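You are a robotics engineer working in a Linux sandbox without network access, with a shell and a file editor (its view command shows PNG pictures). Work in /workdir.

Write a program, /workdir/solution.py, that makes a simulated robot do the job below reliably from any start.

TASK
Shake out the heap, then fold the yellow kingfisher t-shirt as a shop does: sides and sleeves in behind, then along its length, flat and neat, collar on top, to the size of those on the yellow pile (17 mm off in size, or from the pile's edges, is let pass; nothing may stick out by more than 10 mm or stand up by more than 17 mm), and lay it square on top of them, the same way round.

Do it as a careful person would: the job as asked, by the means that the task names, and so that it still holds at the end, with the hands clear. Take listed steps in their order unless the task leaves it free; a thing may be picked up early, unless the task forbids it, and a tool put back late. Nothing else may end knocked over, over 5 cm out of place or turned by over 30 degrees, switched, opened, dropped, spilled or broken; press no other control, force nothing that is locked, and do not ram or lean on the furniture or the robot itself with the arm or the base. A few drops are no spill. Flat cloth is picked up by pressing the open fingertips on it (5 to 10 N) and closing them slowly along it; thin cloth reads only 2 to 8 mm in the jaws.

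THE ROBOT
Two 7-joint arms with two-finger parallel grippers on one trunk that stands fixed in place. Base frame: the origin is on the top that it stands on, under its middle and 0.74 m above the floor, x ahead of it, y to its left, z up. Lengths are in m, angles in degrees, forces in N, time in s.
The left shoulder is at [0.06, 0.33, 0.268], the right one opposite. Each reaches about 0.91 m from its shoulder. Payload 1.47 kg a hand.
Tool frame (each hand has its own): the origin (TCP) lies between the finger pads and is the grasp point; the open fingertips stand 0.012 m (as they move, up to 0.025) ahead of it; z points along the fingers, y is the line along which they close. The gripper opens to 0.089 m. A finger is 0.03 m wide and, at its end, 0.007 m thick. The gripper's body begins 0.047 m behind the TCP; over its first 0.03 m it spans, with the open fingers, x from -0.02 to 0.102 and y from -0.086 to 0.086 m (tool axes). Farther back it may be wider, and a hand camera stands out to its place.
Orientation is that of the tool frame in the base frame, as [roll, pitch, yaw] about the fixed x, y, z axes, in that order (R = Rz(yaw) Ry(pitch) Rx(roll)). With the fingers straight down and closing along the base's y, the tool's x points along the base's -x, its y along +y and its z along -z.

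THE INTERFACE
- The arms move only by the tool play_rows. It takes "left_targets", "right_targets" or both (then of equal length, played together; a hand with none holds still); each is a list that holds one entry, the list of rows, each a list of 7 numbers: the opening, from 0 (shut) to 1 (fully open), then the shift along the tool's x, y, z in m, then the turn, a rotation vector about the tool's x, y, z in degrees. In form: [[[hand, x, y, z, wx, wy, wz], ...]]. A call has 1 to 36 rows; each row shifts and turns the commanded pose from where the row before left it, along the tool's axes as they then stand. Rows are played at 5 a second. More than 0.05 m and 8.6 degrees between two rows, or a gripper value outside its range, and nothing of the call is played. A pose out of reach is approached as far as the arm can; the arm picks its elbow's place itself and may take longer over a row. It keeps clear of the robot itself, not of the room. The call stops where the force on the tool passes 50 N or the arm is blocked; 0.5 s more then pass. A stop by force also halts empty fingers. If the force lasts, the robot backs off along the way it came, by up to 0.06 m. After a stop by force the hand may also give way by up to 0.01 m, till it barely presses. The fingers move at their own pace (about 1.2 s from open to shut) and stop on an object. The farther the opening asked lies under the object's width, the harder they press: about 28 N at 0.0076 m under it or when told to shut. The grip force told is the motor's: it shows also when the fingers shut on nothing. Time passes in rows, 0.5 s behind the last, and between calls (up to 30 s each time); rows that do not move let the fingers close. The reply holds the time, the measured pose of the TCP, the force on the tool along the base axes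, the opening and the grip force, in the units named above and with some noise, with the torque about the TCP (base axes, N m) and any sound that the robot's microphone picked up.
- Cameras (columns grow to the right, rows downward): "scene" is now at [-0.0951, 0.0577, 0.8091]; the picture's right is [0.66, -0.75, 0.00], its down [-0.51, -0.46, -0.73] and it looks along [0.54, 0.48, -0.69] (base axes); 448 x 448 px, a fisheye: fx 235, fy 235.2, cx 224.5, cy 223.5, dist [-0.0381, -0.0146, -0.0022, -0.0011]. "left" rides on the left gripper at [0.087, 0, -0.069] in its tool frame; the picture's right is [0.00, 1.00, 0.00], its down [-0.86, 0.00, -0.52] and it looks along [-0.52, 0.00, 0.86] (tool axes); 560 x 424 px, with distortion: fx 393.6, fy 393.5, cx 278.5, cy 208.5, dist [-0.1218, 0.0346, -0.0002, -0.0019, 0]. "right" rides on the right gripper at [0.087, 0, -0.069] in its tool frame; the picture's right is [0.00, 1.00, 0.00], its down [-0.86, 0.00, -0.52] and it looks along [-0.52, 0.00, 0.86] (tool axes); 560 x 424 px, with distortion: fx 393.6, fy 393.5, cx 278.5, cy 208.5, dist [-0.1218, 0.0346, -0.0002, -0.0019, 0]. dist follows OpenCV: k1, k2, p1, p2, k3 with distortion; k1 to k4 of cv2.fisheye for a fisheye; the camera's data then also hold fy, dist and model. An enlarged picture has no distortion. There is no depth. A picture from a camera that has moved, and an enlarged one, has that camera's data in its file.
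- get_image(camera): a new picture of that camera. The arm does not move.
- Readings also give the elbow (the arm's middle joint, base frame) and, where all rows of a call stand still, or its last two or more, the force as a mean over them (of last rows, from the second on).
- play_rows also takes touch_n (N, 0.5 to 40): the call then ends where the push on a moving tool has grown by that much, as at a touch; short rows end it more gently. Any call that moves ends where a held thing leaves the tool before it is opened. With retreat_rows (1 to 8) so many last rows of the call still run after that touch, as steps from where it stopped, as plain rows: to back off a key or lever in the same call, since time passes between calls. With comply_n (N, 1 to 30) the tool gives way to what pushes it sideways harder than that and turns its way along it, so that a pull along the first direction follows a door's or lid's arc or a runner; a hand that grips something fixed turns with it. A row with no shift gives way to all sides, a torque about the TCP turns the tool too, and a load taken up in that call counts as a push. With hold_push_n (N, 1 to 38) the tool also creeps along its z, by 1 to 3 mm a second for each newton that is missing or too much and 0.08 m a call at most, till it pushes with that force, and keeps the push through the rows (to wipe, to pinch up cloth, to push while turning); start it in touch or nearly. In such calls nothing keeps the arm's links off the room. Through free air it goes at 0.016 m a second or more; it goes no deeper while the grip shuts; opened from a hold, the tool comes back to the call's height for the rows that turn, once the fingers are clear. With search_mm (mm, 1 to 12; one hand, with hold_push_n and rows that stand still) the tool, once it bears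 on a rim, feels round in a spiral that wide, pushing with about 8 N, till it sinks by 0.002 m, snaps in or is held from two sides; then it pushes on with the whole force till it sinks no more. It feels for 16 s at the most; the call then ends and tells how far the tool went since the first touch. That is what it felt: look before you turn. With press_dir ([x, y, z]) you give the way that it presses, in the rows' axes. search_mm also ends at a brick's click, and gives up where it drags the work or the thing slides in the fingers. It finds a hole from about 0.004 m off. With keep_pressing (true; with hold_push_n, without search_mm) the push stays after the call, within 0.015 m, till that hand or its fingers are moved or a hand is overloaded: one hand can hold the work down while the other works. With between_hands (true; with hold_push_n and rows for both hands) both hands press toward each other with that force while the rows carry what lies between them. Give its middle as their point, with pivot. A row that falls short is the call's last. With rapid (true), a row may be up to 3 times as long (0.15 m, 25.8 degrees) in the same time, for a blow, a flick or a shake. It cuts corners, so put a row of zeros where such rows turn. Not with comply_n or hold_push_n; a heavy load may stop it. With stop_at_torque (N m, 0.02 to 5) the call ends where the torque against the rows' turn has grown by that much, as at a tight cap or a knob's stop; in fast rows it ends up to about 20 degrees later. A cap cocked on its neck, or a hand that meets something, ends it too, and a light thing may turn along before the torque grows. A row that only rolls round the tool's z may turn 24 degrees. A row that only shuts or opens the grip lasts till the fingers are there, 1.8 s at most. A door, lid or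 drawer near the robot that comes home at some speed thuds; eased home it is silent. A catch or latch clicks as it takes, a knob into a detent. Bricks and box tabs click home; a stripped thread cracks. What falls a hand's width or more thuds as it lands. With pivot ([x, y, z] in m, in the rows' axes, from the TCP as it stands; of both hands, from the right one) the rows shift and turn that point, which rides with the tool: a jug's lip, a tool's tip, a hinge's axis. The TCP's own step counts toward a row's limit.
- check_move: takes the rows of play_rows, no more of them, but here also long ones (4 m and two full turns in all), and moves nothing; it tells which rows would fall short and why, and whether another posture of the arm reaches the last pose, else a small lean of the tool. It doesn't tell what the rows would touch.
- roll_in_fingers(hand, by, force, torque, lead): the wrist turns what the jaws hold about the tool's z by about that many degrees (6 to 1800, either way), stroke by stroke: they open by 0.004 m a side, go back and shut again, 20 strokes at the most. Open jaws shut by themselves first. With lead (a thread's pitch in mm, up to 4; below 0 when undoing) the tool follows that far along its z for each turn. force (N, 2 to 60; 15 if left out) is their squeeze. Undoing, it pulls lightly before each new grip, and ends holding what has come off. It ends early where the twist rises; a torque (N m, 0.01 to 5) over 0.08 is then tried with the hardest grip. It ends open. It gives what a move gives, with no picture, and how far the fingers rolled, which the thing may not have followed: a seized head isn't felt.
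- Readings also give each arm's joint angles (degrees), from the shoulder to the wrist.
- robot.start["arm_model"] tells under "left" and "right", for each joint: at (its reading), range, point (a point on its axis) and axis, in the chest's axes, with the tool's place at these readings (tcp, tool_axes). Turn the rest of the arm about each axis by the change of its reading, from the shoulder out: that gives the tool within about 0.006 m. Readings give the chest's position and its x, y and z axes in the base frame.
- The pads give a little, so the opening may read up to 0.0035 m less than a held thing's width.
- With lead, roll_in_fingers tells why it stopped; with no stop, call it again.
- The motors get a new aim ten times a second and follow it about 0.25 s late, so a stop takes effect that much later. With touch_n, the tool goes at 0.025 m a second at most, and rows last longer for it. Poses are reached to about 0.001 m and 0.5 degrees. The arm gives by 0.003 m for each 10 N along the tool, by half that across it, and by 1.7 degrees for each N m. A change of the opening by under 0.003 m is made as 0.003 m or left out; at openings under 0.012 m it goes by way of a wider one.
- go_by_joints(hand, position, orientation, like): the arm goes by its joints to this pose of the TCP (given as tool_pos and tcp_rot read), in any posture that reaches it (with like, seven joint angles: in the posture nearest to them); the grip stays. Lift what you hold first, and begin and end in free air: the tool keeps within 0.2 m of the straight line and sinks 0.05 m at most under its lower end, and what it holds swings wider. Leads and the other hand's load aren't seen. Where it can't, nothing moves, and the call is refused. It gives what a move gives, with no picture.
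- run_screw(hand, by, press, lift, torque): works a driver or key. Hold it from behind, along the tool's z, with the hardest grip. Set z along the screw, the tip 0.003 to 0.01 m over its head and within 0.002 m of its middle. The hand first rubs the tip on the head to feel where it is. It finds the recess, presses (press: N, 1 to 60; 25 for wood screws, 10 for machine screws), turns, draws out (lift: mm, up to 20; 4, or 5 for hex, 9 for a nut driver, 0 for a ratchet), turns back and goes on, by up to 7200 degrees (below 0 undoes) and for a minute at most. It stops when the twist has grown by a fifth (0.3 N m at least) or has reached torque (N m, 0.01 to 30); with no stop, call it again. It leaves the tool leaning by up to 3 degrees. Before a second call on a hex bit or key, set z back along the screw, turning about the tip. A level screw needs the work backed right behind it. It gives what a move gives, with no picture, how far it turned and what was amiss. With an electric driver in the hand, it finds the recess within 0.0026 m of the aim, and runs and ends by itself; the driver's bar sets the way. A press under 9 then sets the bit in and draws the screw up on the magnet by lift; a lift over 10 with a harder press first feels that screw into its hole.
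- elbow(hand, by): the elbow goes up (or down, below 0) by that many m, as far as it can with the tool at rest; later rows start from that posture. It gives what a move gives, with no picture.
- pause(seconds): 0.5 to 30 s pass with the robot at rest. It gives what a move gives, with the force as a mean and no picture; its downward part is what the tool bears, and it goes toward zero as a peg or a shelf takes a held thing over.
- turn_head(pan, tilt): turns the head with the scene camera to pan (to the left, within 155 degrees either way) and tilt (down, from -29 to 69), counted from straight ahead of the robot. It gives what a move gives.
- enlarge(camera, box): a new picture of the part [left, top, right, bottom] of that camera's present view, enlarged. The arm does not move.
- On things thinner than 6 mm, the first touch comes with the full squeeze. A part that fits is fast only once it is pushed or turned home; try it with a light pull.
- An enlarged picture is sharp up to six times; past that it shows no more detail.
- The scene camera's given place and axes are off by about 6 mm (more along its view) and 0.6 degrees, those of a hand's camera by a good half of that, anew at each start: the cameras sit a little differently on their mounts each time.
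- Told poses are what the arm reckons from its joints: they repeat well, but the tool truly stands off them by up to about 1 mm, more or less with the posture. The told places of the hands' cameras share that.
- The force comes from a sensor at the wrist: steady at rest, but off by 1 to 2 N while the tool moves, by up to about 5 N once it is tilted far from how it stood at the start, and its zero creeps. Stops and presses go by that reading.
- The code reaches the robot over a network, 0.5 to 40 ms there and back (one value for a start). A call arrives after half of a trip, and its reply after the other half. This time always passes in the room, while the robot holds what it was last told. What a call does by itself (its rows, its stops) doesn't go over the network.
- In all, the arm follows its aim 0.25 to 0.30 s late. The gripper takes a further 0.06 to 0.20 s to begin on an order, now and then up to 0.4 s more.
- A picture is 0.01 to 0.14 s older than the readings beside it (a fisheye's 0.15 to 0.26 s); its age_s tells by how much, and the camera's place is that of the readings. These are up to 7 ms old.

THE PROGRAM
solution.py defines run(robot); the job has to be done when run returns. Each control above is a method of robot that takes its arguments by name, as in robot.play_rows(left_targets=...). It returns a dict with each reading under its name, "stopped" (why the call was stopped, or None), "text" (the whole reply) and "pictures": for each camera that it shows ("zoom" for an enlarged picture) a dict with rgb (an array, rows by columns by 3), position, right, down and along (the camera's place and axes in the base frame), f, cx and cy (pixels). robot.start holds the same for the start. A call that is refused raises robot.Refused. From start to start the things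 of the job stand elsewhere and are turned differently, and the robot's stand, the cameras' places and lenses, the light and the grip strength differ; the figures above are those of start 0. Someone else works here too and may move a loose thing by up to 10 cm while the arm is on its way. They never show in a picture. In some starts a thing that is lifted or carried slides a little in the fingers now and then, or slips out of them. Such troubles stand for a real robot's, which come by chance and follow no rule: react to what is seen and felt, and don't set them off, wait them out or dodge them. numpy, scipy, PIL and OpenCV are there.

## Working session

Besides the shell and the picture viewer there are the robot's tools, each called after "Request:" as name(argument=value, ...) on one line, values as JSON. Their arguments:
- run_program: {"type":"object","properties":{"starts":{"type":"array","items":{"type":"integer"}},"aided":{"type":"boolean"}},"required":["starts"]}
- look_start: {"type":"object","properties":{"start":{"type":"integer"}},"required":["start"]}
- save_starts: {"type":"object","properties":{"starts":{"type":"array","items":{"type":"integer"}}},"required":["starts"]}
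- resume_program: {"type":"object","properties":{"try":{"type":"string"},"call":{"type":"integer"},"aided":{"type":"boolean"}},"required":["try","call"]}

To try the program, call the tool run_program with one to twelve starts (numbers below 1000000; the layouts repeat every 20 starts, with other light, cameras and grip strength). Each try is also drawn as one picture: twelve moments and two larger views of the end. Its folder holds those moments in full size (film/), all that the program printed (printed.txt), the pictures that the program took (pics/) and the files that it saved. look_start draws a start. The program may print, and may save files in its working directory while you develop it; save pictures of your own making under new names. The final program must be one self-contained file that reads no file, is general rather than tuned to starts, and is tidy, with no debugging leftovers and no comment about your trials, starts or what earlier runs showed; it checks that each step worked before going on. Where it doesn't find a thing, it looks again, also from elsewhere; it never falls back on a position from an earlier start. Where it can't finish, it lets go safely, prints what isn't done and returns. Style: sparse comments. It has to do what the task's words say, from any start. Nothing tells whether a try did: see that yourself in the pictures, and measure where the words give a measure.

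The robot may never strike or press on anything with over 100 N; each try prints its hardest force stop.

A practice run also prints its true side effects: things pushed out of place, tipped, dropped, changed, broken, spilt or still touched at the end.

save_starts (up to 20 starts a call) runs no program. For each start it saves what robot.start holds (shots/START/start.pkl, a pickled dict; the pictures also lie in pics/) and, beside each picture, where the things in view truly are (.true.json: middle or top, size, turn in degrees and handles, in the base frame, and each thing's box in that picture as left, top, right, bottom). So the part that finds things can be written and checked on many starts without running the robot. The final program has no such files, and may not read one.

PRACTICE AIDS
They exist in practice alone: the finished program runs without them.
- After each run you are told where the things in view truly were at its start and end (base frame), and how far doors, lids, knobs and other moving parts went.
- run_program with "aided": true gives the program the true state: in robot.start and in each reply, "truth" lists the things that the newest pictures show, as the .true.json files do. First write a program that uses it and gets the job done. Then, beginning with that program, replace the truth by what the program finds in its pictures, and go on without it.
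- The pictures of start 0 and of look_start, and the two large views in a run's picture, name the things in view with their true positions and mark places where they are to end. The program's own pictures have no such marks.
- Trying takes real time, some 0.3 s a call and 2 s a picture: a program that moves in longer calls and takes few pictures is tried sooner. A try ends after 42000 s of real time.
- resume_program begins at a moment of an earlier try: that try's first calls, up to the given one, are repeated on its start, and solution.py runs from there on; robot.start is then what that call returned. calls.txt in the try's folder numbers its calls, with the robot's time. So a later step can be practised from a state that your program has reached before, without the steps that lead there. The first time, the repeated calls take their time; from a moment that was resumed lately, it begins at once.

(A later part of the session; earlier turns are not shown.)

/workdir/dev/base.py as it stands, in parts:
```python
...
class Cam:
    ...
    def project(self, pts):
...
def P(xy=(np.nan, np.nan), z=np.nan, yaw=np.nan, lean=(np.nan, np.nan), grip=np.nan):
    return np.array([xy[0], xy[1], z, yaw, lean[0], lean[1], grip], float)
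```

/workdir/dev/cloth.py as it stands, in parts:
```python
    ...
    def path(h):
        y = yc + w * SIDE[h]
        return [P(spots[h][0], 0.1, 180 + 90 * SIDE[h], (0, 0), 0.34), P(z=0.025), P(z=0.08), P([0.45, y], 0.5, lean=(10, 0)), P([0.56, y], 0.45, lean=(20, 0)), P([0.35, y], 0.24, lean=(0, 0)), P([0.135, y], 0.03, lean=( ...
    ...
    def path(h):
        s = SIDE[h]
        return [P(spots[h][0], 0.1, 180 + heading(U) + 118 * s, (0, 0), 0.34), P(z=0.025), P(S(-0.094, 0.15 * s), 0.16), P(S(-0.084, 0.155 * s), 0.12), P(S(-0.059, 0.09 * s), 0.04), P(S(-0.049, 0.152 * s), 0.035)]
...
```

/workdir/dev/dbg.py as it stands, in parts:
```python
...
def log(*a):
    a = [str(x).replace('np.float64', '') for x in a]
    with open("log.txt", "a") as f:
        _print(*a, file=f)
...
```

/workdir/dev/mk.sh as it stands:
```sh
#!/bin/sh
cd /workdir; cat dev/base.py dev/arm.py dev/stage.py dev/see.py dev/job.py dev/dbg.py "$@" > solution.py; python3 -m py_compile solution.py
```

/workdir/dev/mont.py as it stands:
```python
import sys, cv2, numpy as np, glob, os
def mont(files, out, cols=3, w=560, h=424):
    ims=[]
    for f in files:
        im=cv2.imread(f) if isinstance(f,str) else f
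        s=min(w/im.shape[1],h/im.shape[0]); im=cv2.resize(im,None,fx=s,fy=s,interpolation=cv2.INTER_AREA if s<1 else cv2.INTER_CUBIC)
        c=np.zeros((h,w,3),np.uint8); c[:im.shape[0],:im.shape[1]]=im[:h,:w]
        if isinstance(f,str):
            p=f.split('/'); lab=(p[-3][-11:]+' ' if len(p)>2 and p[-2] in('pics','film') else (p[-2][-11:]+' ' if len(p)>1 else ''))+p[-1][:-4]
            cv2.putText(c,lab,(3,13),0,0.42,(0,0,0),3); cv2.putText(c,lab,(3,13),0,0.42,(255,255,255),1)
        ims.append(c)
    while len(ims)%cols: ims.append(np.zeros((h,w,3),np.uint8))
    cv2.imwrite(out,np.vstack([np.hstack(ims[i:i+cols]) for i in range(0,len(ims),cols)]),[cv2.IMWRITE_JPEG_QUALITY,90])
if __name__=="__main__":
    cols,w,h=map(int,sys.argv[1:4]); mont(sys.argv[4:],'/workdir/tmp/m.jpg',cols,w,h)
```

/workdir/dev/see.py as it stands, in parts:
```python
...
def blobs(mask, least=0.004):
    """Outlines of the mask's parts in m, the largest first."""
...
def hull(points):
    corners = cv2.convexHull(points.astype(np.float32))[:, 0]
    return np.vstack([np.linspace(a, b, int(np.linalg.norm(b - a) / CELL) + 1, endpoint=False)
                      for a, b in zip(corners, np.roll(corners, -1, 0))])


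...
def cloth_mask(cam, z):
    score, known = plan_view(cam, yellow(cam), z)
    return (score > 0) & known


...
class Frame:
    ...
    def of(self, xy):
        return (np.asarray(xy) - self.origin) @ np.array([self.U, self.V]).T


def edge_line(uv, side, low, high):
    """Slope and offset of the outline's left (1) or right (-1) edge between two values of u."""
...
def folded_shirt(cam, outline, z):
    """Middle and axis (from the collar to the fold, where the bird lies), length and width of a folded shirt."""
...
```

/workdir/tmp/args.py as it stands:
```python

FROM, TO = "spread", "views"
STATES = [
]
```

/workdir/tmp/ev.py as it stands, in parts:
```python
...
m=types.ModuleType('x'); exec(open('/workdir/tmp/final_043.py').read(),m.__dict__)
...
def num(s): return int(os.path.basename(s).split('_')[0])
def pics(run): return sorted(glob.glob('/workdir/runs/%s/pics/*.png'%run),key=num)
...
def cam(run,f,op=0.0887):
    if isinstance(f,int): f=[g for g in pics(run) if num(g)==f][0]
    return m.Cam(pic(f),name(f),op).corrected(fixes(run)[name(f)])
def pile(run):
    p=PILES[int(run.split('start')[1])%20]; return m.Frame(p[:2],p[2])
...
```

View /workdir/tmp/m.jpg

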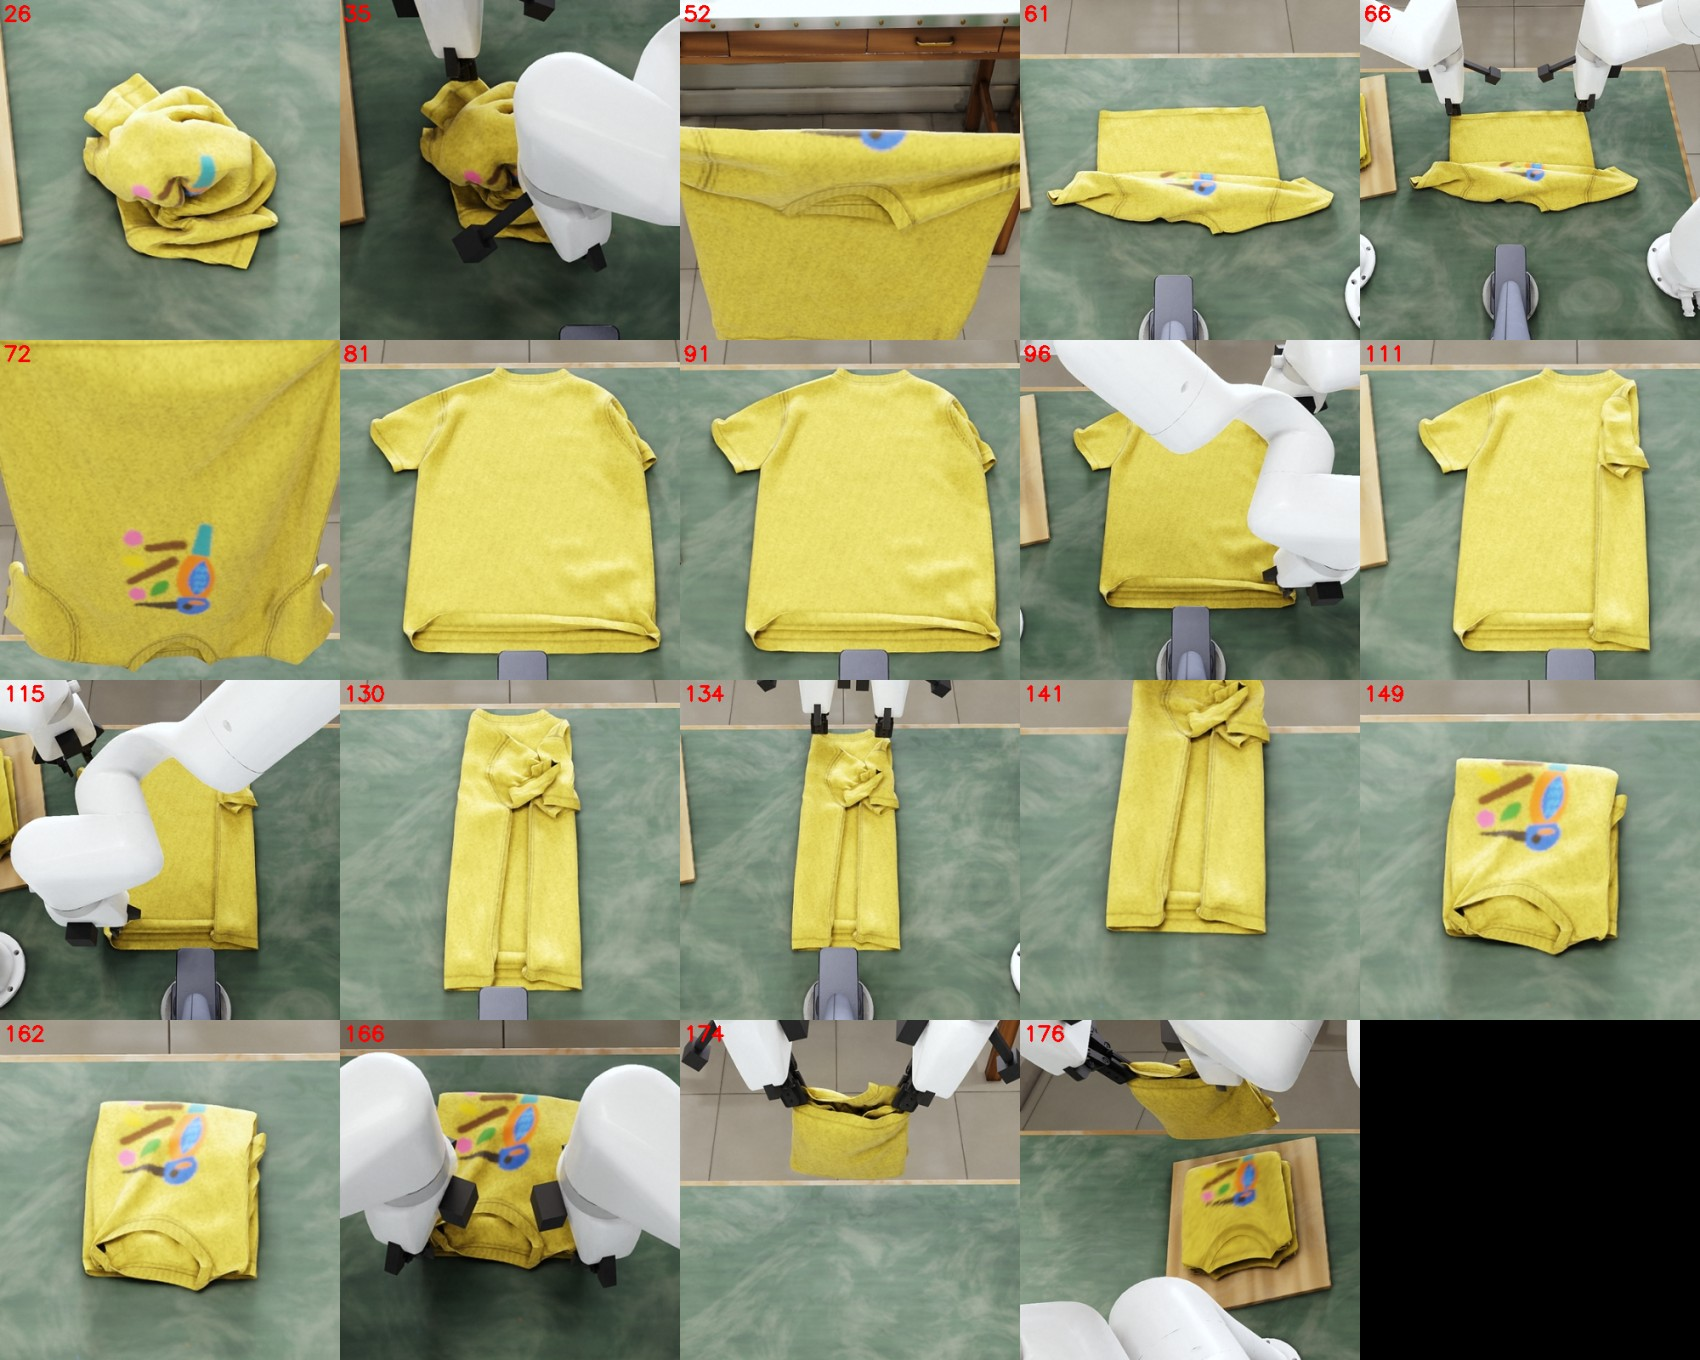

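```bash
cd /workdir && for d in runs/04[1258]_*; do if [ -f $d/log.txt ]; then echo "== $d"; grep -E "^(CURLED|side|strip|   cuff)" $d/log.txt | sed -E 's/np.float64//g; s/\(\(/(/g' | cut -c1-260; fi; done | head -190
```

```text
== runs/041_start401
side -1 [ 0.0892 -0.005 ] 1.2 0.3142 0.4441 line [ 0.1212 -0.0949] [ 0.4611 -0.0876]
CURLED
   cuff [ 0.3291 -0.2016] hem [ 0.0253 -0.1445]
side 1 [0.0867 0.0285] -0.0 0.2514 0.4452 line [0.1168 0.0869] [0.4568 0.0843]
   cuff [0.3002 0.2066] hem [0.0205 0.0993]
strip [ 0.0878 -0.0025] 1.1 0.1974 0.4464 [(0.02, (0.0913), (-0.0925)), (0.1, (0.096), (-0.0958)), (0.2, (0.1021), (-0.1007)), (0.3, (0.0999), (-0.1006)), (0.35, (0.0976), (-0.1012)), (0.4, (0.0818), (-0.1008))]
== runs/041_start406
side -1 [ 0.106  -0.0174] -5.2 0.3186 0.4431 line [ 0.1277 -0.1098] [ 0.4664 -0.1405]
   cuff [ 0.344  -0.2396] hem [ 0.0238 -0.1417]
side 1 [0.1079 0.0192] -6.2 0.2477 0.4423 line [0.1442 0.0753] [0.4825 0.0415]
   cuff [0.3297 0.2164] hem [0.018  0.1003]
strip [ 0.1054 -0.0111] -5.5 0.1883 0.4418 [(0.02, (0.0922), (-0.0888)), (0.1, (0.0943), (-0.093)), (0.2, (0.0975), (-0.0977)), (0.3, (0.0937), (-0.0933)), (0.35, (0.0923), (-0.0932)), (0.4, (0.0839), (-0.0904))]
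== runs/041_start409
side -1 [ 0.0985 -0.0033] -2.7 0.3153 0.4427 line [ 0.1241 -0.0957] [ 0.4637 -0.1119]
   cuff [ 0.3256 -0.2455] hem [ 0.0262 -0.1415]
side 1 [0.0997 0.0253] -2.4 0.2571 0.443 line [0.1322 0.0833] [0.4716 0.0647]
CURLED
   cuff [0.328  0.1677] hem [0.0221 0.105 ]
strip [ 0.0971 -0.0121] -1.6 0.19 0.4447 [(0.02, (0.0918), (-0.0864)), (0.1, (0.094), (-0.0938)), (0.2, (0.0952), (-0.0958)), (0.3, (0.0965), (-0.0959)), (0.35, (0.0951), (-0.0962)), (0.4, (0.0875), (-0.0944))]
== runs/041_start411
== runs/041_start413
side -1 [ 0.1023 -0.0072] -2.6 0.314 0.4428 line [ 0.1283 -0.0991] [ 0.4679 -0.1143]
   cuff [ 0.3383 -0.2529] hem [ 0.0311 -0.1462]
side 1 [0.104  0.0245] -2.8 0.2518 0.443 line [0.1368 0.08  ] [0.4764 0.0642]
   cuff [0.3321 0.2083] hem [0.0205 0.1039]
strip [ 0.1037 -0.0129] -2.0 0.1826 0.4417 [(0.02, (0.0918), (-0.0875)), (0.1, (0.0907), (-0.0903)), (0.2, (0.0901), (-0.093)), (0.3, (0.092), (-0.091)), (0.35, (0.091), (-0.0917)), (0.4, (0.0859), (-0.0896))]
== runs/041_start414
side -1 [ 0.1063 -0.0158] -4.7 0.319 0.4442 line [ 0.1288 -0.1082] [ 0.4676 -0.1363]
   cuff [ 0.3452 -0.2225] hem [ 0.0216 -0.142 ]
side 1 [0.108  0.0183] -4.5 0.2489 0.4445 line [0.1424 0.0726] [0.4815 0.0477]
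   cuff [0.3385 0.2092] hem [0.0209 0.1041]
strip [ 0.1051 -0.0155] -4.0 0.1843 0.4449 [(0.02, (0.0882), (-0.0914)), (0.1, (0.0929), (-0.0929)), (0.2, (0.0916), (-0.0931)), (0.3, (0.092), (-0.092)), (0.35, (0.0925), (-0.0911)), (0.4, (0.0881), (-0.0951))]
== runs/042_start407
side -1 [ 0.0921 -0.0149] -3.0 0.3212 0.445 line [ 0.1174 -0.1031] [ 0.4571 -0.1186]
   cuff [ 0.3371 -0.2386] hem [ 0.0271 -0.146 ]
side 1 [0.0932 0.0201] -3.4 0.2515 0.4443 line [0.1261 0.0682] [0.4653 0.0442]
   cuff [0.3413 0.2036] hem [0.022  0.1017]
strip [ 0.095  -0.0173] -3.0 0.1764 0.4421 [(0.02, (0.0854), (-0.083)), (0.1, (0.0882), (-0.0879)), (0.2, (0.0886), (-0.089)), (0.3, (0.088), (-0.0869)), (0.35, (0.0866), (-0.0886)), (0.4, (0.0795), (-0.0861))]
== runs/042_start415
side -1 [ 0.0945 -0.0166] -3.2 0.3167 0.4443 line [ 0.1196 -0.1048] [ 0.4592 -0.1214]
   cuff [ 0.3267 -0.2434] hem [ 0.0258 -0.1435]
side 1 [0.096  0.0225] -4.3 0.2424 0.441 line [0.13   0.0742] [0.4681 0.0385]
   cuff [0.3258 0.2137] hem [0.0194 0.0953]
strip [ 0.0965 -0.0076] -5.7 0.1773 0.4401 [(0.02, (0.0807), (-0.0893)), (0.1, (0.0884), (-0.0883)), (0.2, (0.0911), (-0.0911)), (0.3, (0.0882), (-0.089)), (0.35, (0.086), (-0.0877)), (0.4, (0.0754), (-0.0842))]
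== runs/042_start416
side -1 [ 0.1041 -0.014 ] -4.1 0.3185 0.4453 line [ 0.1279 -0.103 ] [ 0.4672 -0.1247]
   cuff [ 0.3325 -0.2219] hem [ 0.0229 -0.1414]
side 1 [0.1061 0.0247] -4.7 0.2427 0.4432 line [0.1405 0.0773] [0.4788 0.0433]
   cuff [0.3382 0.2048] hem [0.0214 0.0989]
strip [ 0.1044 -0.0046] -5.6 0.1781 0.4428 [(0.02, (0.0875), (-0.0874)), (0.1, (0.0896), (-0.0859)), (0.2, (0.0894), (-0.0911)), (0.3, (0.0897), (-0.0887)), (0.35, (0.0859), (-0.0877)), (0.4, (0.0771), (-0.0798))]
== runs/042_start417
side -1 [ 0.0974 -0.0135] -4.7 0.3166 0.4471 line [ 0.1203 -0.1025] [ 0.4593 -0.1276]
   cuff [ 0.3241 -0.24  ] hem [ 0.0229 -0.1407]
side 1 [0.0997 0.0261] -5.8 0.2412 0.4459 line [0.1351 0.0781] [0.4728 0.0385]
CURLED
   cuff [0.3309 0.1589] hem [0.0194 0.0986]
strip [ 0.0965 -0.0057] -5.3 0.1809 0.4459 [(0.02, (0.087), (-0.0879)), (0.1, (0.0897), (-0.0896)), (0.2, (0.0917), (-0.0921)), (0.3, (0.091), (-0.09)), (0.35, (0.0898), (-0.091)), (0.4, (0.0884), (-0.0882))]
== runs/042_start418
side -1 [ 0.1042 -0.0135] -3.0 0.3178 0.4408 line [ 0.1296 -0.1026] [ 0.4693 -0.1178]
   cuff [ 0.3427 -0.239 ] hem [ 0.0236 -0.1424]
side 1 [0.1042 0.023 ] -3.2 0.2435 0.4404 line [0.1372 0.0769] [0.4766 0.0557]
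CURLED
   cuff [0.3254 0.1691] hem [0.0208 0.0983]
strip [ 0.1019 -0.0118] -2.9 0.1758 0.4412 [(0.02, (0.0838), (-0.0843)), (0.1, (0.087), (-0.0878)), (0.2, (0.0895), (-0.0893)), (0.3, (0.0879), (-0.0874)), (0.35, (0.0869), (-0.0874)), (0.4, (0.0829), (-0.0804))]
== runs/042_start419
side -1 [ 0.0985 -0.015 ] -4.8 0.3206 0.4419 line [ 0.1211 -0.1046] [ 0.4601 -0.1307]
   cuff [ 0.3337 -0.2378] hem [ 0.0246 -0.1399]
side 1 [0.0996 0.0162] -4.2 0.2554 0.4412 line [0.1334 0.0675] [0.4719 0.035 ]
   cuff [0.3293 0.2166] hem [0.0213 0.1073]
strip [ 0.0976 -0.022 ] -4.4 0.1744 0.441 [(0.02, (0.0892), (-0.081)), (0.1, (0.0893), (-0.0888)), (0.2, (0.0874), (-0.088)), (0.3, (0.0845), (-0.0851)), (0.35, (0.0842), (-0.0844)), (0.4, (0.0782), (-0.0811))]
== runs/045_start601
side -1 [ 0.096 -0.005] 0.5 0.316 0.4465 line [ 0.1268 -0.0918] [ 0.4668 -0.0863]
CURLED
   cuff [ 0.3315 -0.1901] hem [ 0.0241 -0.1379]
side 1 [0.0952 0.0351] -0.9 0.241 0.4455 line [0.1261 0.091 ] [0.4657 0.0737]
   cuff [0.3235 0.2043] hem [0.0208 0.096 ]
strip [0.0956 0.0054] -2.4 0.1755 0.4445 [(0.02, (0.0874), (-0.0876)), (0.1, (0.0887), (-0.0884)), (0.2, (0.0882), (-0.0888)), (0.3, (0.088), (-0.0866)), (0.35, (0.0865), (-0.0877)), (0.4, (0.0797), (-0.0853))]
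== runs/045_start604
side -1 [ 0.0997 -0.0169] -3.4 0.3095 0.4454 line [ 0.1245 -0.1048] [ 0.464  -0.1227]
   cuff [ 0.3293 -0.2408] hem [ 0.0229 -0.139 ]
side 1 [0.1025 0.0198] -4.0 0.2384 0.4417 line [0.1365 0.0764] [0.4744 0.0383]
   cuff [0.3288 0.2068] hem [0.0215 0.0963]
strip [ 0.1007 -0.0086] -5.0 0.1767 0.4386 [(0.02, (0.087), (-0.0839)), (0.1, (0.0892), (-0.0882)), (0.2, (0.0885), (-0.0893)), (0.3, (0.0877), (-0.081)), (0.35, (0.0847), (-0.0854)), (0.4, (0.0748), (-0.0902))]
== runs/045_start608
side -1 [ 0.1056 -0.018 ] -5.6 0.3116 0.4409 line [ 0.1269 -0.107 ] [ 0.4655 -0.1378]
CURLED
   cuff [ 0.3259 -0.1952] hem [ 0.0223 -0.1374]
side 1 [0.108  0.0135] -5.5 0.2477 0.4397 line [0.1428 0.0609] [0.4805 0.0217]
   cuff [0.3332 0.2107] hem [0.0209 0.1011]
strip [ 0.1051 -0.021 ] -6.6 0.1735 0.4367 [(0.02, (0.088), (-0.0875)), (0.1, (0.0882), (-0.0902)), (0.2, (0.0875), (-0.0868)), (0.3, (0.0855), (-0.0847)), (0.35, (0.0826), (-0.0847)), (0.4, (0.0779), (-0.0806))]
== runs/045_start609
side -1 [ 0.0943 -0.0133] 1.9 0.3127 0.4484 line [ 0.1272 -0.0998] [ 0.4669 -0.0863]
   cuff [ 0.3203 -0.2312] hem [ 0.0202 -0.1409]
side 1 [0.0936 0.0202] 1.3 0.2462 0.4479 line [0.1224 0.0736] [0.4624 0.0768]
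   cuff [0.3392 0.2019] hem [0.0226 0.1038]
strip [ 0.0969 -0.0136] 0.6 0.1739 0.4437 [(0.02, (0.0855), (-0.0867)), (0.1, (0.0885), (-0.0875)), (0.2, (0.0863), (-0.0868)), (0.3, (0.0873), (-0.0867)), (0.35, (0.0866), (-0.0856)), (0.4, (0.0839), (-0.0813))]
== runs/045_start614
side -1 [ 0.1016 -0.019 ] -2.9 0.3169 0.4425 line [ 0.1271 -0.107 ] [ 0.4668 -0.1218]
   cuff [ 0.338  -0.2381] hem [ 0.0227 -0.1405]
side 1 [0.1022 0.0154] -3.1 0.249 0.4406 line [0.1349 0.0637] [0.4743 0.0433]
   cuff [0.3286 0.212 ] hem [0.0214 0.1036]
strip [ 0.1001 -0.0261] -2.3 0.1717 0.4431 [(0.02, (0.0852), (-0.0835)), (0.1, (0.0866), (-0.0865)), (0.2, (0.0864), (-0.087)), (0.3, (0.0846), (-0.0841)), (0.35, (0.0832), (-0.0846)), (0.4, (0.0743), (-0.0828))]
== runs/045_start617
side -1 [ 0.0906 -0.0127] -5.9 0.3187 0.4436 line [ 0.1115 -0.1019] [ 0.45   -0.1344]
   cuff [ 0.331  -0.2416] hem [ 0.0286 -0.1437]
side 1 [0.0933 0.0225] -6.0 0.248 0.4411 line [0.1281 0.0669] [0.4661 0.0295]
   cuff [0.3307 0.2175] hem [0.0219 0.1016]
strip [ 0.0938 -0.016 ] -6.4 0.1691 0.437 [(0.02, (0.0818), (-0.086)), (0.1, (0.0848), (-0.0855)), (0.2, (0.0858), (-0.087)), (0.3, (0.0835), (-0.0833)), (0.35, (0.0828), (-0.0834)), (0.4, (0.0768), (-0.0804))]
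side -1 [ 0.1038 -0.0123] -4.2 0.3166 0.443 line [ 0.1273 -0.1012] [ 0.4665 -0.1238]
CURLED
   cuff [ 0.328  -0.1872] hem [ 0.0287 -0.1474]
side 1 [0.1053 0.0242] -5.0 0.2464 0.4429 line [0.1398 0.0746] [0.4771 0.0311]
   cuff [0.326  0.2163] hem [0.0179 0.1023]
strip [ 0.1037 -0.009 ] -6.8 0.1711 0.4409 [(0.02, (0.0841), (-0.0855)), (0.1, (0.0868), (-0.086)), (0.2, (0.086), (-0.0859)), (0.3, (0.0843), (-0.0845)), (0.35, (0.0836), (-0.0836)), (0.4, (0.08), (-0.0849))]
== runs/048_start622
side -1 [ 0.1077 -0.0138] -4.1 0.3186 0.4396 line [ 0.1315 -0.1031] [ 0.4708 -0.1248]
CURLED
   cuff [ 0.3246 -0.1959] hem [ 0.0235 -0.1433]
side 1 [0.1095 0.0271] -5.3 0.2412 0.4373 line [0.1446 0.0813] [0.481  0.0318]
   cuff [0.3318 0.2082] hem [0.018  0.0973]
strip [ 0.1078 -0.0022] -7.8 0.1709 0.4399 [(0.02, (0.0865), (-0.0867)), (0.1, (0.0855), (-0.0879)), (0.2, (0.0857), (-0.0858)), (0.3, (0.0843), (-0.0832)), (0.35, (0.0836), (-0.0861)), (0.4, (0.0802), (-0.084))]
== runs/048_start625
side -1 [ 0.0872 -0.0098] 1.8 0.3152 0.4437 line [ 0.1199 -0.0969] [ 0.4597 -0.0837]
   cuff [ 0.3343 -0.2459] hem [ 0.0237 -0.1418]
side 1 [0.0855 0.0248] 2.0 0.2455 0.4414 line [0.1136 0.0799] [0.4534 0.0925]
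   cuff [0.3339 0.2099] hem [0.0246 0.1   ]
strip [ 0.088  -0.0103] 2.4 0.1772 0.4404 [(0.02, (0.0811), (-0.0885)), (0.1, (0.0883), (-0.0888)), (0.2, (0.0898), (-0.0906)), (0.3, (0.0883), (-0.0879)), (0.35, (0.0861), (-0.0868)), (0.4, (0.0854), (-0.0802))]
== runs/048_start626
side -1 [ 0.1006 -0.027 ] -4.1 0.3196 0.4438 line [ 0.1244 -0.1155] [ 0.4637 -0.1371]
   cuff [ 0.3037 -0.219 ] hem [ 0.0173 -0.1395]
side 1 [0.1044 0.0088] -4.7 0.2501 0.4408 line [0.1383 0.0544] [0.4769 0.0241]
   cuff [0.341  0.2031] hem [0.022  0.1048]
strip [ 0.1011 -0.0297] -4.6 0.1729 0.4429 [(0.02, (0.0841), (-0.087)), (0.1, (0.0863), (-0.0878)), (0.2, (0.0877), (-0.0857)), (0.3, (0.0853), (-0.0864)), (0.35, (0.0836), (-0.086)), (0.4, (0.0775), (-0.084))]
== runs/048_start628
side -1 [ 0.1062 -0.0162] -5.6 0.3174 0.4409 line [ 0.1275 -0.1056] [ 0.4661 -0.1366]
   cuff [ 0.3268 -0.2389] hem [ 0.0229 -0.1418]
side 1 [0.1096 0.0223] -6.1 0.2414 0.4394 line [0.1453 0.0748] [0.4826 0.0315]
   cuff [0.3321 0.2091] hem [0.0202 0.0984]
strip [ 0.1064 -0.0083] -6.8 0.1765 0.4407 [(0.02, (0.0888), (-0.0855)), (0.1, (0.0889), (-0.0888)), (0.2, (0.0886), (-0.0898)), (0.3, (0.0874), (-0.0879)), (0.35, (0.0856), (-0.0868)), (0.4, (0.0807), (-0.0847))]
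== runs/048_start632
side -1 [ 0.0966 -0.0192] -4.2 0.3126 0.4482 line [ 0.1202 -0.1083] [ 0.4595 -0.1305]
   cuff [ 0.3296 -0.2254] hem [ 0.0245 -0.1444]
side 1 [0.0992 0.0207] -6.8 0.2424 0.446 line [0.1356 0.0732] [0.4738 0.0376]
   cuff [0.3242 0.211 ] hem [0.0181 0.0973]
strip [ 0.0955 -0.0166] -4.5 0.1813 0.4483 [(0.02, (0.0909), (-0.0779)), (0.1, (0.0908), (-0.0871)), (0.2, (0.0929), (-0.0936)), (0.3, (0.0892), (-0.0901)), (0.35, (0.0892), (-0.0868)), (0.4, (0.0796), (-0.08))]
== runs/048_start634
side -1 [ 0.0969 -0.0147] -5.1 0.3153 0.4453 line [ 0.1192 -0.1037] [ 0.4581 -0.1313]
   cuff [ 0.3383 -0.2364] hem [ 0.029  -0.1441]
side 1 [0.0992 0.019 ] -4.9 0.2469 0.4451 line [0.1336 0.0689] [0.472 0.036]
   cuff [0.3282 0.2089] hem [0.023  0.1034]
strip [ 0.097  -0.0169] -4.7 0.176 0.4462 [(0.02, (0.0856), (-0.0862)), (0.1, (0.0883), (-0.0888)), (0.2, (0.0897), (-0.0887)), (0.3, (0.0874), (-0.0875)), (0.35, (0.086), (-0.0867)), (0.4, (0.0803), (-0.0821))]
== runs/048_start637
side -1 [ 0.0872 -0.0105] -5.1 0.3154 0.4405 line [ 0.1095 -0.0992] [ 0.4484 -0.1267]
   cuff [ 0.3441 -0.238 ] hem [ 0.0261 -0.1427]
side -1 [ 0.0877 -0.0103] -5.0 0.3151 0.4401 line [ 0.11   -0.0989] [ 0.4489 -0.1263]
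   cuff [ 0.3425 -0.2386] hem [ 0.026  -0.1428]
side 1 [0.0889 0.0236] -4.2 0.2436 0.4403 line [0.1229 0.0759] [0.4618 0.049 ]
CURLED
   cuff [0.3253 0.159 ] hem [0.0215 0.0982]
strip [ 0.0881 -0.0104] -3.6 0.1812 0.4402 [(0.02, (0.0879), (-0.0851)), (0.1, (0.09), (-0.0906)), (0.2, (0.092), (-0.0919)), (0.3, (0.0898), (-0.0907)), (0.35, (0.0891), (-0.0892)), (0.4, (0.0828), (-0.082))]
== runs/048_start639
side -1 [ 0.0972 -0.0125] -2.2 0.3129 0.4442 line [ 0.1238 -0.1003] [ 0.4637 -0.111 ]
   cuff [ 0.3469 -0.2282] hem [ 0.029  -0.1432]
side 1 [0.0984 0.0262] -2.7 0.2375 0.4444 line [0.131  0.0819] [0.4703 0.0608]
   cuff [0.3333 0.2076] hem [0.0197 0.097 ]
strip [ 0.0975 -0.0033] -3.3 0.1753 0.443 [(0.02, (0.0855), (-0.0868)), (0.1, (0.0882), (-0.0882)), (0.2, (0.0878), (-0.0907)), (0.3, (0.0883), (-0.0875)), (0.35, (0.0864), (-0.0853)), (0.4, (0.0792), (-0.0804))]
```

```bash
cd /workdir && python3 tmp/ev.py runs/049_* runs/048_start622 runs/048_start637
```

```text
049_start720 pic 209 u -117  114 v  -98   97 W 195 L 230 [182, 182, 188, 189, 187] 
049_start721 pic 228 u -116  111 v -104   96 W 200 L 227 [175, 187, 195, 195, 186] 
049_start723 pic 210 u -122  108 v -102   89 W 191 L 230 [170, 174, 181, 188, 172] 
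049_start724 pic 226 u -114  115 v  -92   99 W 191 L 229 [185, 185, 187, 189, 185] 
049_start727 pic 228 u -115  114 v  -98  100 W 198 L 229 [174, 182, 194, 197, 190] 
049_start734 pic 211 u -118  111 v  -96   88 W 184 L 230 [173, 178, 181, 180, 177] 
048_start622 pic 285 u -116  120 v  -93   96 W 189 L 236 [173, 182, 187, 187, 180] 
048_start637 pic 274 u -116  115 v  -94  102 W 196 L 231 [179, 183, 188, 191, 189] 
```

View /workdir/tmp/m.jpg

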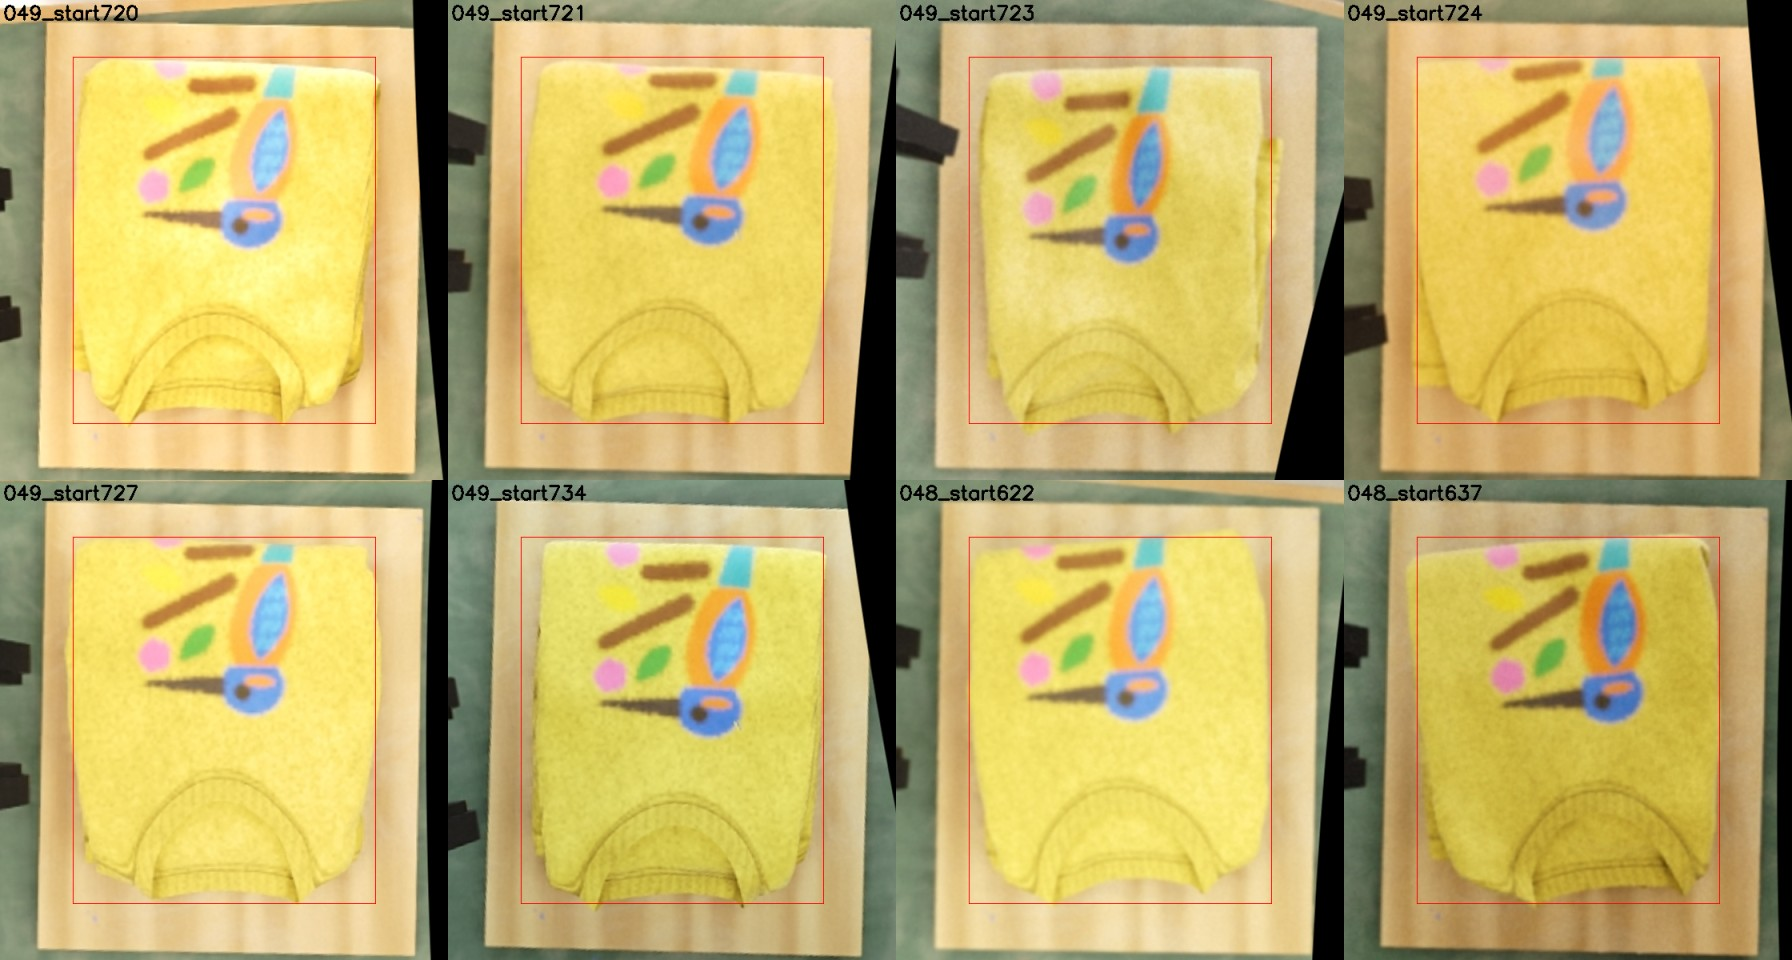

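```bash
cd /workdir && sed -n '140,170p' runs/049_start723/calls.txt | cut -c1-150; cat dev/main.py dev/go.sh dev/dbg.py; ls runs/049_start723/pics | grep png | tr '\n' ' '
```

```text
140 269.4 s enlarge
141 271.0 s play_rows
142 273.4 s play_rows
143 274.5 s play_rows
144 274.5 s get_image
145 274.5 s get_image
146 277.4 s play_rows
147 277.4 s enlarge
148 281.7 s play_rows
149 281.7 s enlarge
150 285.5 s play_rows
151 288.0 s play_rows
152 290.0 s play_rows
153 293.3 s go_by_joints
154 295.7 s go_by_joints
155 296.6 s play_rows
156 297.4 s play_rows
157 298.1 s play_rows
158 298.9 s play_rows
159 299.6 s play_rows
160 300.4 s play_rows
161 301.3 s play_rows
162 309.1 s play_rows
163 309.8 s play_rows
164 310.8 s play_rows
165 317.0 s play_rows
166 317.9 s play_rows
167 324.3 s play_rows
168 325.2 s play_rows
169 326.7 s go_by_joints
170 332.8 s play_rows

def dump(job, tag):
    p = job.pile
    log("STATE", tag, repr(dict(fix={k: v.round(6).tolist() for k, v in job.fix.items()},
        pile=[p.frame.origin.round(5).tolist(), round(float(p.frame.angle), 3), *map(float, p[1:])], under=job.lower_half and float(job.lower_half))))

def report(job):
    ts = job.last.get("truth") or []
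    t = truth(job); p = [x for x in ts if x["name"].startswith("folded")]
    if t and p:
        p = max(p, key=lambda x: x["centre"][2]); f = Frame(p["centre"][:2], p["yaw"] - 90)
        log("REPORT pile", p["centre"], p["yaw"], "corners", (f.of(np.array(t["corners"])[:, :2]) * 1000).round().tolist(),
            "neck", (f.of(t["neck"][:2]) * 1000).round(), "own", (f.of(np.array(t["own_corners"])[:, :2]) * 1000).round().tolist(), "top", t["top_z"], "centre", (f.of(t["centre"][:2]) * 1000).round(), t["centre"][2])

def end_views(job):
    C = job.pile.frame.origin
    job.look_down(C, [90])
    job.stage({"left": [P(C + [0, -0.25], 0.11, 270, (0, 85), 0.34)] * 2}, (0,)); job.look("left")
    show(job, "end"); report(job)
    job.park()

NAMES = "spread sleeves right left up stack smooth views".split()

def run(robot):
    global RETRIES, ROUNDS
    RETRIES, ROUNDS = 3, 8
    job = Folder(robot)
    job.first, job.final = NAMES.index(FROM), NAMES.index(TO)
    if STATES:
        STATE = min(STATES, key=lambda s: abs(s[0] - robot.start['clock']))[1]
        job.head = job.look("scene"); job.shakes = 1
        job.fix = {k: np.array(v) for k, v in STATE["fix"].items()}
        o, a, *rest = STATE["pile"]; job.pile = Pile(Frame(o, a), *rest)
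        job.lower_half = STATE.get("under") or 0.205
        if FROM == "sleeves": job.survey()
    else:
        job.tune_cameras(); job.find_pile(); log([t for t in job.last.get("truth") or [] if t["name"].startswith("folded")][-1:])
    try:
        job.fold_and_stack()
        if job.final >= 6:
            dump(job, "before smooth clock %.1f" % job.last["clock"])
            job.smooth(); end_views(job); log("FAULTS", job.faults())
        else:
            job.survey()
    except (Upset, robot.Refused) as why:
        log("GAVE UP", why); job.let_go()
    dump(job, "end clock %.1f" % job.last["clock"])
#!/bin/sh
# usage: go.sh FROM TO [rundirs]   (states taken from the rundirs' logs, lines 'before FROM', chosen by clock)
cd /workdir
A=$1; B=$2; shift; shift
printf '\nFROM, TO = "%s", "%s"\nSTATES = [\n' "$A" "$B" > tmp/args.py
for d in "$@"; do grep -E "^STATE before $A" $d/log.txt | sed -E 's/^.*clock ([0-9.]+) (.*)$/(\1, \2),/' >> tmp/args.py; done
echo "]" >> tmp/args.py
dev/mk.sh dev/main.py tmp/args.py

import time as _time, pickle as _pickle
_T0 = _time.time()
_STARTS = {0: [0.5007, -0.003, 0.3144], 1: [0.4618, -0.0264, 0.3261], 2: [0.4627, 0.0064, 0.3609], 3: [0.3878, -0.0519, 0.3375], 4: [0.4627, -0.0102, 0.3358], 5: [0.3859, -0.066, 0.3247], 6: [0.4627, -0.0012, 0.3509], 7: [0.3903, -0.0321, 0.3118], 8: [0.3898, -0.0339, 0.3165], 9: [0.3858, -0.0645, 0.2943], 10: [0.384, -0.0782, 0.3371], 11: [0.4601, -0.046, 0.3534], 12: [0.3847, -0.0723, 0.3281], 13: [0.4584, -0.0595, 0.2746], 14: [0.4626, -0.0163, 0.364], 15: [0.5016, -0.0277, 0.2801], 16: [0.4628, -0.008, 0.2821], 17: [0.4625, -0.0178, 0.3654], 18: [0.389, -0.0469, 0.2867], 19: [0.3897, -0.0384, 0.3253]}
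_print = print
DBG = collections.deque(maxlen=3)
def log(*a):
    a = [str(x).replace('np.float64', '') for x in a]
    with open("log.txt", "a") as f:
        _print(*a, file=f)
def which(robot):
    p = np.array(robot.start["right_tool_pos"])
    return min(_STARTS, key=lambda i: np.linalg.norm(p - _STARTS[i]))
def truth(b):
    for t in (b.last.get("truth") or []):
        if "kingfisher" in t.get("name", ""):
            return t
def show(b, tag="", q=False):
    r = b.last
    log("##", tag, "t=%.1f real=%d" % (r["clock"], _time.time() - _T0), "stop=%s" % r.get("stopped") if r.get("stopped") else "")
    for h in HANDS:
        p = b.pose(h)
        log("   ", h[0], r[h + "_tool_pos"], p[3:6].round().tolist(), "F", r[h + "_ft_force"], "op", r[h + "_opening"], r[h+"_grasp_force"], "elb", r[h+"_elbow"][0], r[h + "_joint angles"] if q else "")
    t = truth(b)
    if t: log("    T", t.get("own_corners"), "neck", t.get("neck"), "open", t.get("lies_open"), "top", t.get("top_z"))
MODEL = {'left': {'at': [48.9, -33.88, -26.42, 123.46, -14.38, 87.72, -152.88], 'range': [[-175.0, 175.0], [-116.0, 118.0], [-175.0, 175.0], [-3.0, 181.0], [-175.0, 175.0], [-95.0, 178.0], [-175.0, 175.0]], 'point': [[0.06, 0.33, 0.0], [0.06, 0.33, 0.0], [-0.0474, 0.4531, 0.2433], [-0.0041, 0.439, 0.2695], [0.3121, 0.2989, 0.3303], [0.3121, 0.2989, 0.3303], [0.3796, 0.2643, 0.2332]], 'axis': [[0.0, 0.0, -1.0], [0.7536, 0.6574, 0.0], [0.3664, -0.42, -0.8303], [0.4321, 0.8671, -0.248], [-0.8895, 0.4551, 0.0414], [0.4555, 0.8903, 0.0002], [0.0014, -0.0009, 1.0]], 'slides': [False, False, False, False, False, False, False], 'tcp': [0.3794, 0.2645, 0.0834], 'tool_axes': [[-1.0, -0.0005, 0.0014], [-0.0005, 1.0, 0.0009], [-0.0014, 0.0009, -1.0]]}, 'right': {'at': [25.79, 4.89, 11.9, 95.12, -0.98, 80.08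, -142.15], 'range': [[-175.0, 175.0], [-116.0, 118.0], [-175.0, 175.0], [-3.0, 181.0], [-175.0, 175.0], [-95.0, 178.0], [-175.0, 175.0]], 'point': [[0.06, -0.33, 0.0], [0.06, -0.33, 0.0], [0.0825, -0.3191, 0.292], [0.1239, -0.2871, 0.2876], [0.4018, -0.0731, 0.305], [0.4018, -0.0731, 0.305], [0.4618, -0.0265, 0.208]], 'axis': [[0.0, 0.0, 1.0], [-0.4351, 0.9004, 0.0], [0.0768, 0.0371, 0.9964], [-0.6107, 0.7917, 0.0176], [0.7781, 0.6041, -0.1721], [-0.6131, 0.79, 0.0008], [-0.0004, 0.0007, -1.0]], 'slides': [False, False, False, False, False, False, False], 'tcp': [0.4617, -0.0264, 0.0582], 'tool_axes': [[-1.0, 0.0006, 0.0004], [0.0006, 1.0, 0.0007], [-0.0004, 0.0007, -1.0]]}}
def dbg_look(b, h):
    b.look(h)
000_left.png 000_right.png 000_scene.png 005_scene.png 006_zoom.png 007_zoom.png 009_right.png 012_right.png 016_left.png 018_left.png 021_left.png 023_left.png 025_scene.png 026_zoom.png 028_left.png 035_zoom.png 052_zoom.png 060_scene.png 061_zoom.png 066_zoom.png 072_zoom.png 080_scene.png 081_zoom.png 090_scene.png 091_zoom.png 096_zoom.png 110_scene.png 111_zoom.png 115_zoom.png 129_scene.png 130_zoom.png 134_zoom.png 141_zoom.png 148_scene.png 149_zoom.png 157_left.png 159_left.png 161_scene.png 162_zoom.png 166_zoom.png 171_left.png 172_right.png 174_zoom.png 176_zoom.png 210_left.png 212_scene.png 
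```

```bash
cd /workdir && grep -nE "enlarge|get_image" runs/049_start723/calls.txt | cut -d: -f2 | tr '\n' ';'; cat > tmp/t63.py <<'EOF'
import sys; sys.path.insert(0,'/workdir/tmp')
from ev import *
from scipy import ndimage
ims=[]
for run in sys.argv[1:]:
    run=run.replace('runs/','').strip('/')
    fs=pics(run)
    # package survey: the last scene+zoom pair before the final part
    cand=[fs[i+1] for i in range(len(fs)-1) if fs[i].endswith('scene.png') and fs[i+1].endswith('zoom.png')]
    c=cam(run,cand[-1]); P=pile(run)
    o=[o for o in m.blobs(m.cloth_mask(c,0.01)) if np.linalg.norm(o.mean(0)-P.origin)>0.2][0]
    f,L,W=m.folded_shirt(c,m.hull(o),0.01)
    uv=f.of(o); us=np.arange(-0.08,0.1,0.004); out=[]
    for s in (1,-1):
        v=np.array([(s*uv[np.abs(uv[:,0]-a)<0.002,1]).max() for a in us])
        line=m.edge_line(uv,s,-0.075,0.1)
        b=v-s*np.polyval(line,us)
        b2=v-ndimage.grey_opening(v,19,mode='nearest')
        out+=['s%+d line %4.1f@%4.0f open %4.1f@%4.0f'%(s,1000*b.max(),1000*us[b.argmax()],1000*b2.max(),1000*us[b2.argmax()])]
    print(run,num(cand[-1]),f.origin.round(3),round(f.angle,1),'L %.0f W %.0f'%(1000*L,1000*W),*out)
    u,v=np.meshgrid(np.arange(0.15,-0.15,-0.0005),np.arange(0.14,-0.14,-0.0005),indexing='ij')
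    pts=np.dstack([f.origin+u[...,None]*f.U+v[...,None]*f.V,np.full(u.shape,0.01)])
    im=np.ascontiguousarray(cv2.remap(c.rgb,c.project(pts).astype(np.float32),None,cv2.INTER_LINEAR)[:,:,::-1])
    cv2.polylines(im,[np.c_[280-uv[:,1]*2000,300-uv[:,0]*2000].astype(np.int32)],True,(0,0,255),1); cv2.putText(im,run,(4,24),0,0.8,(0,0,0),2)
    ims.append(im)
mont.mont(ims,'/workdir/tmp/m.jpg',5,336,360)
EOF
python3 tmp/t63.py runs/049_* runs/048_*
```

```text
4 8.5 s get_image;5 8.6 s enlarge;6 8.6 s enlarge;8 12.3 s get_image;10 17.2 s get_image;13 23.2 s get_image;15 28.1 s get_image;17 31.9 s get_image;19 33.4 s get_image;21 36.1 s get_image;22 36.4 s enlarge;24 39.0 s get_image;29 48.1 s enlarge;44 65.7 s enlarge;50 80.9 s get_image;51 81.2 s enlarge;55 86.0 s enlarge;60 95.4 s enlarge;66 108.3 s get_image;67 108.6 s enlarge;74 126.5 s get_image;75 126.8 s enlarge;79 133.9 s enlarge;90 164.1 s get_image;91 164.4 s enlarge;95 172.1 s enlarge;106 201.4 s get_image;107 201.7 s enlarge;111 210.6 s enlarge;117 218.4 s enlarge;123 235.2 s get_image;124 235.6 s enlarge;131 255.8 s get_image;133 257.1 s get_image;135 259.7 s get_image;136 260.0 s enlarge;140 269.4 s enlarge;144 274.5 s get_image;145 274.5 s get_image;147 277.4 s enlarge;149 281.7 s enlarge;179 353.4 s get_image;181 356.3 s get_image;049_start720 162 [ 0.357 -0.028] -9.3 L 223 W 186 s+1 line  1.3@  28 open  1.1@  28 s-1 line  1.3@  44 open  1.6@  60
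049_start721 181 [ 0.37  -0.005] -2.1 L 220 W 182 s+1 line  1.7@   0 open  0.9@   4 s-1 line  1.4@  28 open  1.6@  -8
049_start723 162 [ 0.36  -0.016] -4.1 L 221 W 182 s+1 line  2.5@  16 open  2.1@  32 s-1 line  7.4@  72 open  8.4@  72
049_start724 179 [ 0.363 -0.02 ] -2.7 L 219 W 183 s+1 line  1.0@  52 open  1.6@ -80 s-1 line  2.0@  -8 open  1.6@  -8
049_start727 179 [ 0.369 -0.015] -7.0 L 225 W 183 s+1 line  1.6@  48 open  2.8@  48 s-1 line  1.2@  28 open  1.5@ -72
049_start734 163 [ 0.349 -0.05 ] -7.5 L 226 W 181 s+1 line  1.2@  20 open  1.1@  20 s-1 line  1.3@  12 open  1.4@  12
048_start622 219 [ 0.357 -0.039] -7.4 L 223 W 178 s+1 line  2.3@  56 open  2.8@  56 s-1 line  3.3@  -4 open  3.3@  -4
048_start625 190 [ 0.357 -0.003] 2.2 L 224 W 180 s+1 line  1.6@  32 open  1.7@  32 s-1 line  1.6@  44 open  2.7@  44
048_start626 173 [ 0.369 -0.047] -4.4 L 222 W 179 s+1 line  0.9@  44 open  1.2@   4 s-1 line  2.2@  16 open  1.7@  92
048_start628 174 [ 0.359 -0.025] -8.6 L 220 W 185 s+1 line  0.8@  32 open  0.7@  96 s-1 line  1.5@  -8 open  1.3@  52
048_start632 197 [ 0.37  -0.014] -9.6 L 225 W 186 s+1 line  1.4@  28 open  3.1@  60 s-1 line  2.4@  24 open  2.2@  60
048_start634 175 [ 0.363 -0.051] -2.8 L 224 W 179 s+1 line  0.9@  12 open  1.0@  12 s-1 line  1.4@   0 open  2.2@  96
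048_start637 208 [ 0.361 -0.012] -4.9 L 225 W 187 s+1 line  1.2@  12 open  1.5@  12 s-1 line  1.4@ -24 open  2.2@  56
048_start639 172 [ 0.362 -0.024] -1.5 L 224 W 183 s+1 line  0.7@  68 open  1.4@  68 s-1 line  2.1@   8 open  2.8@   8
```

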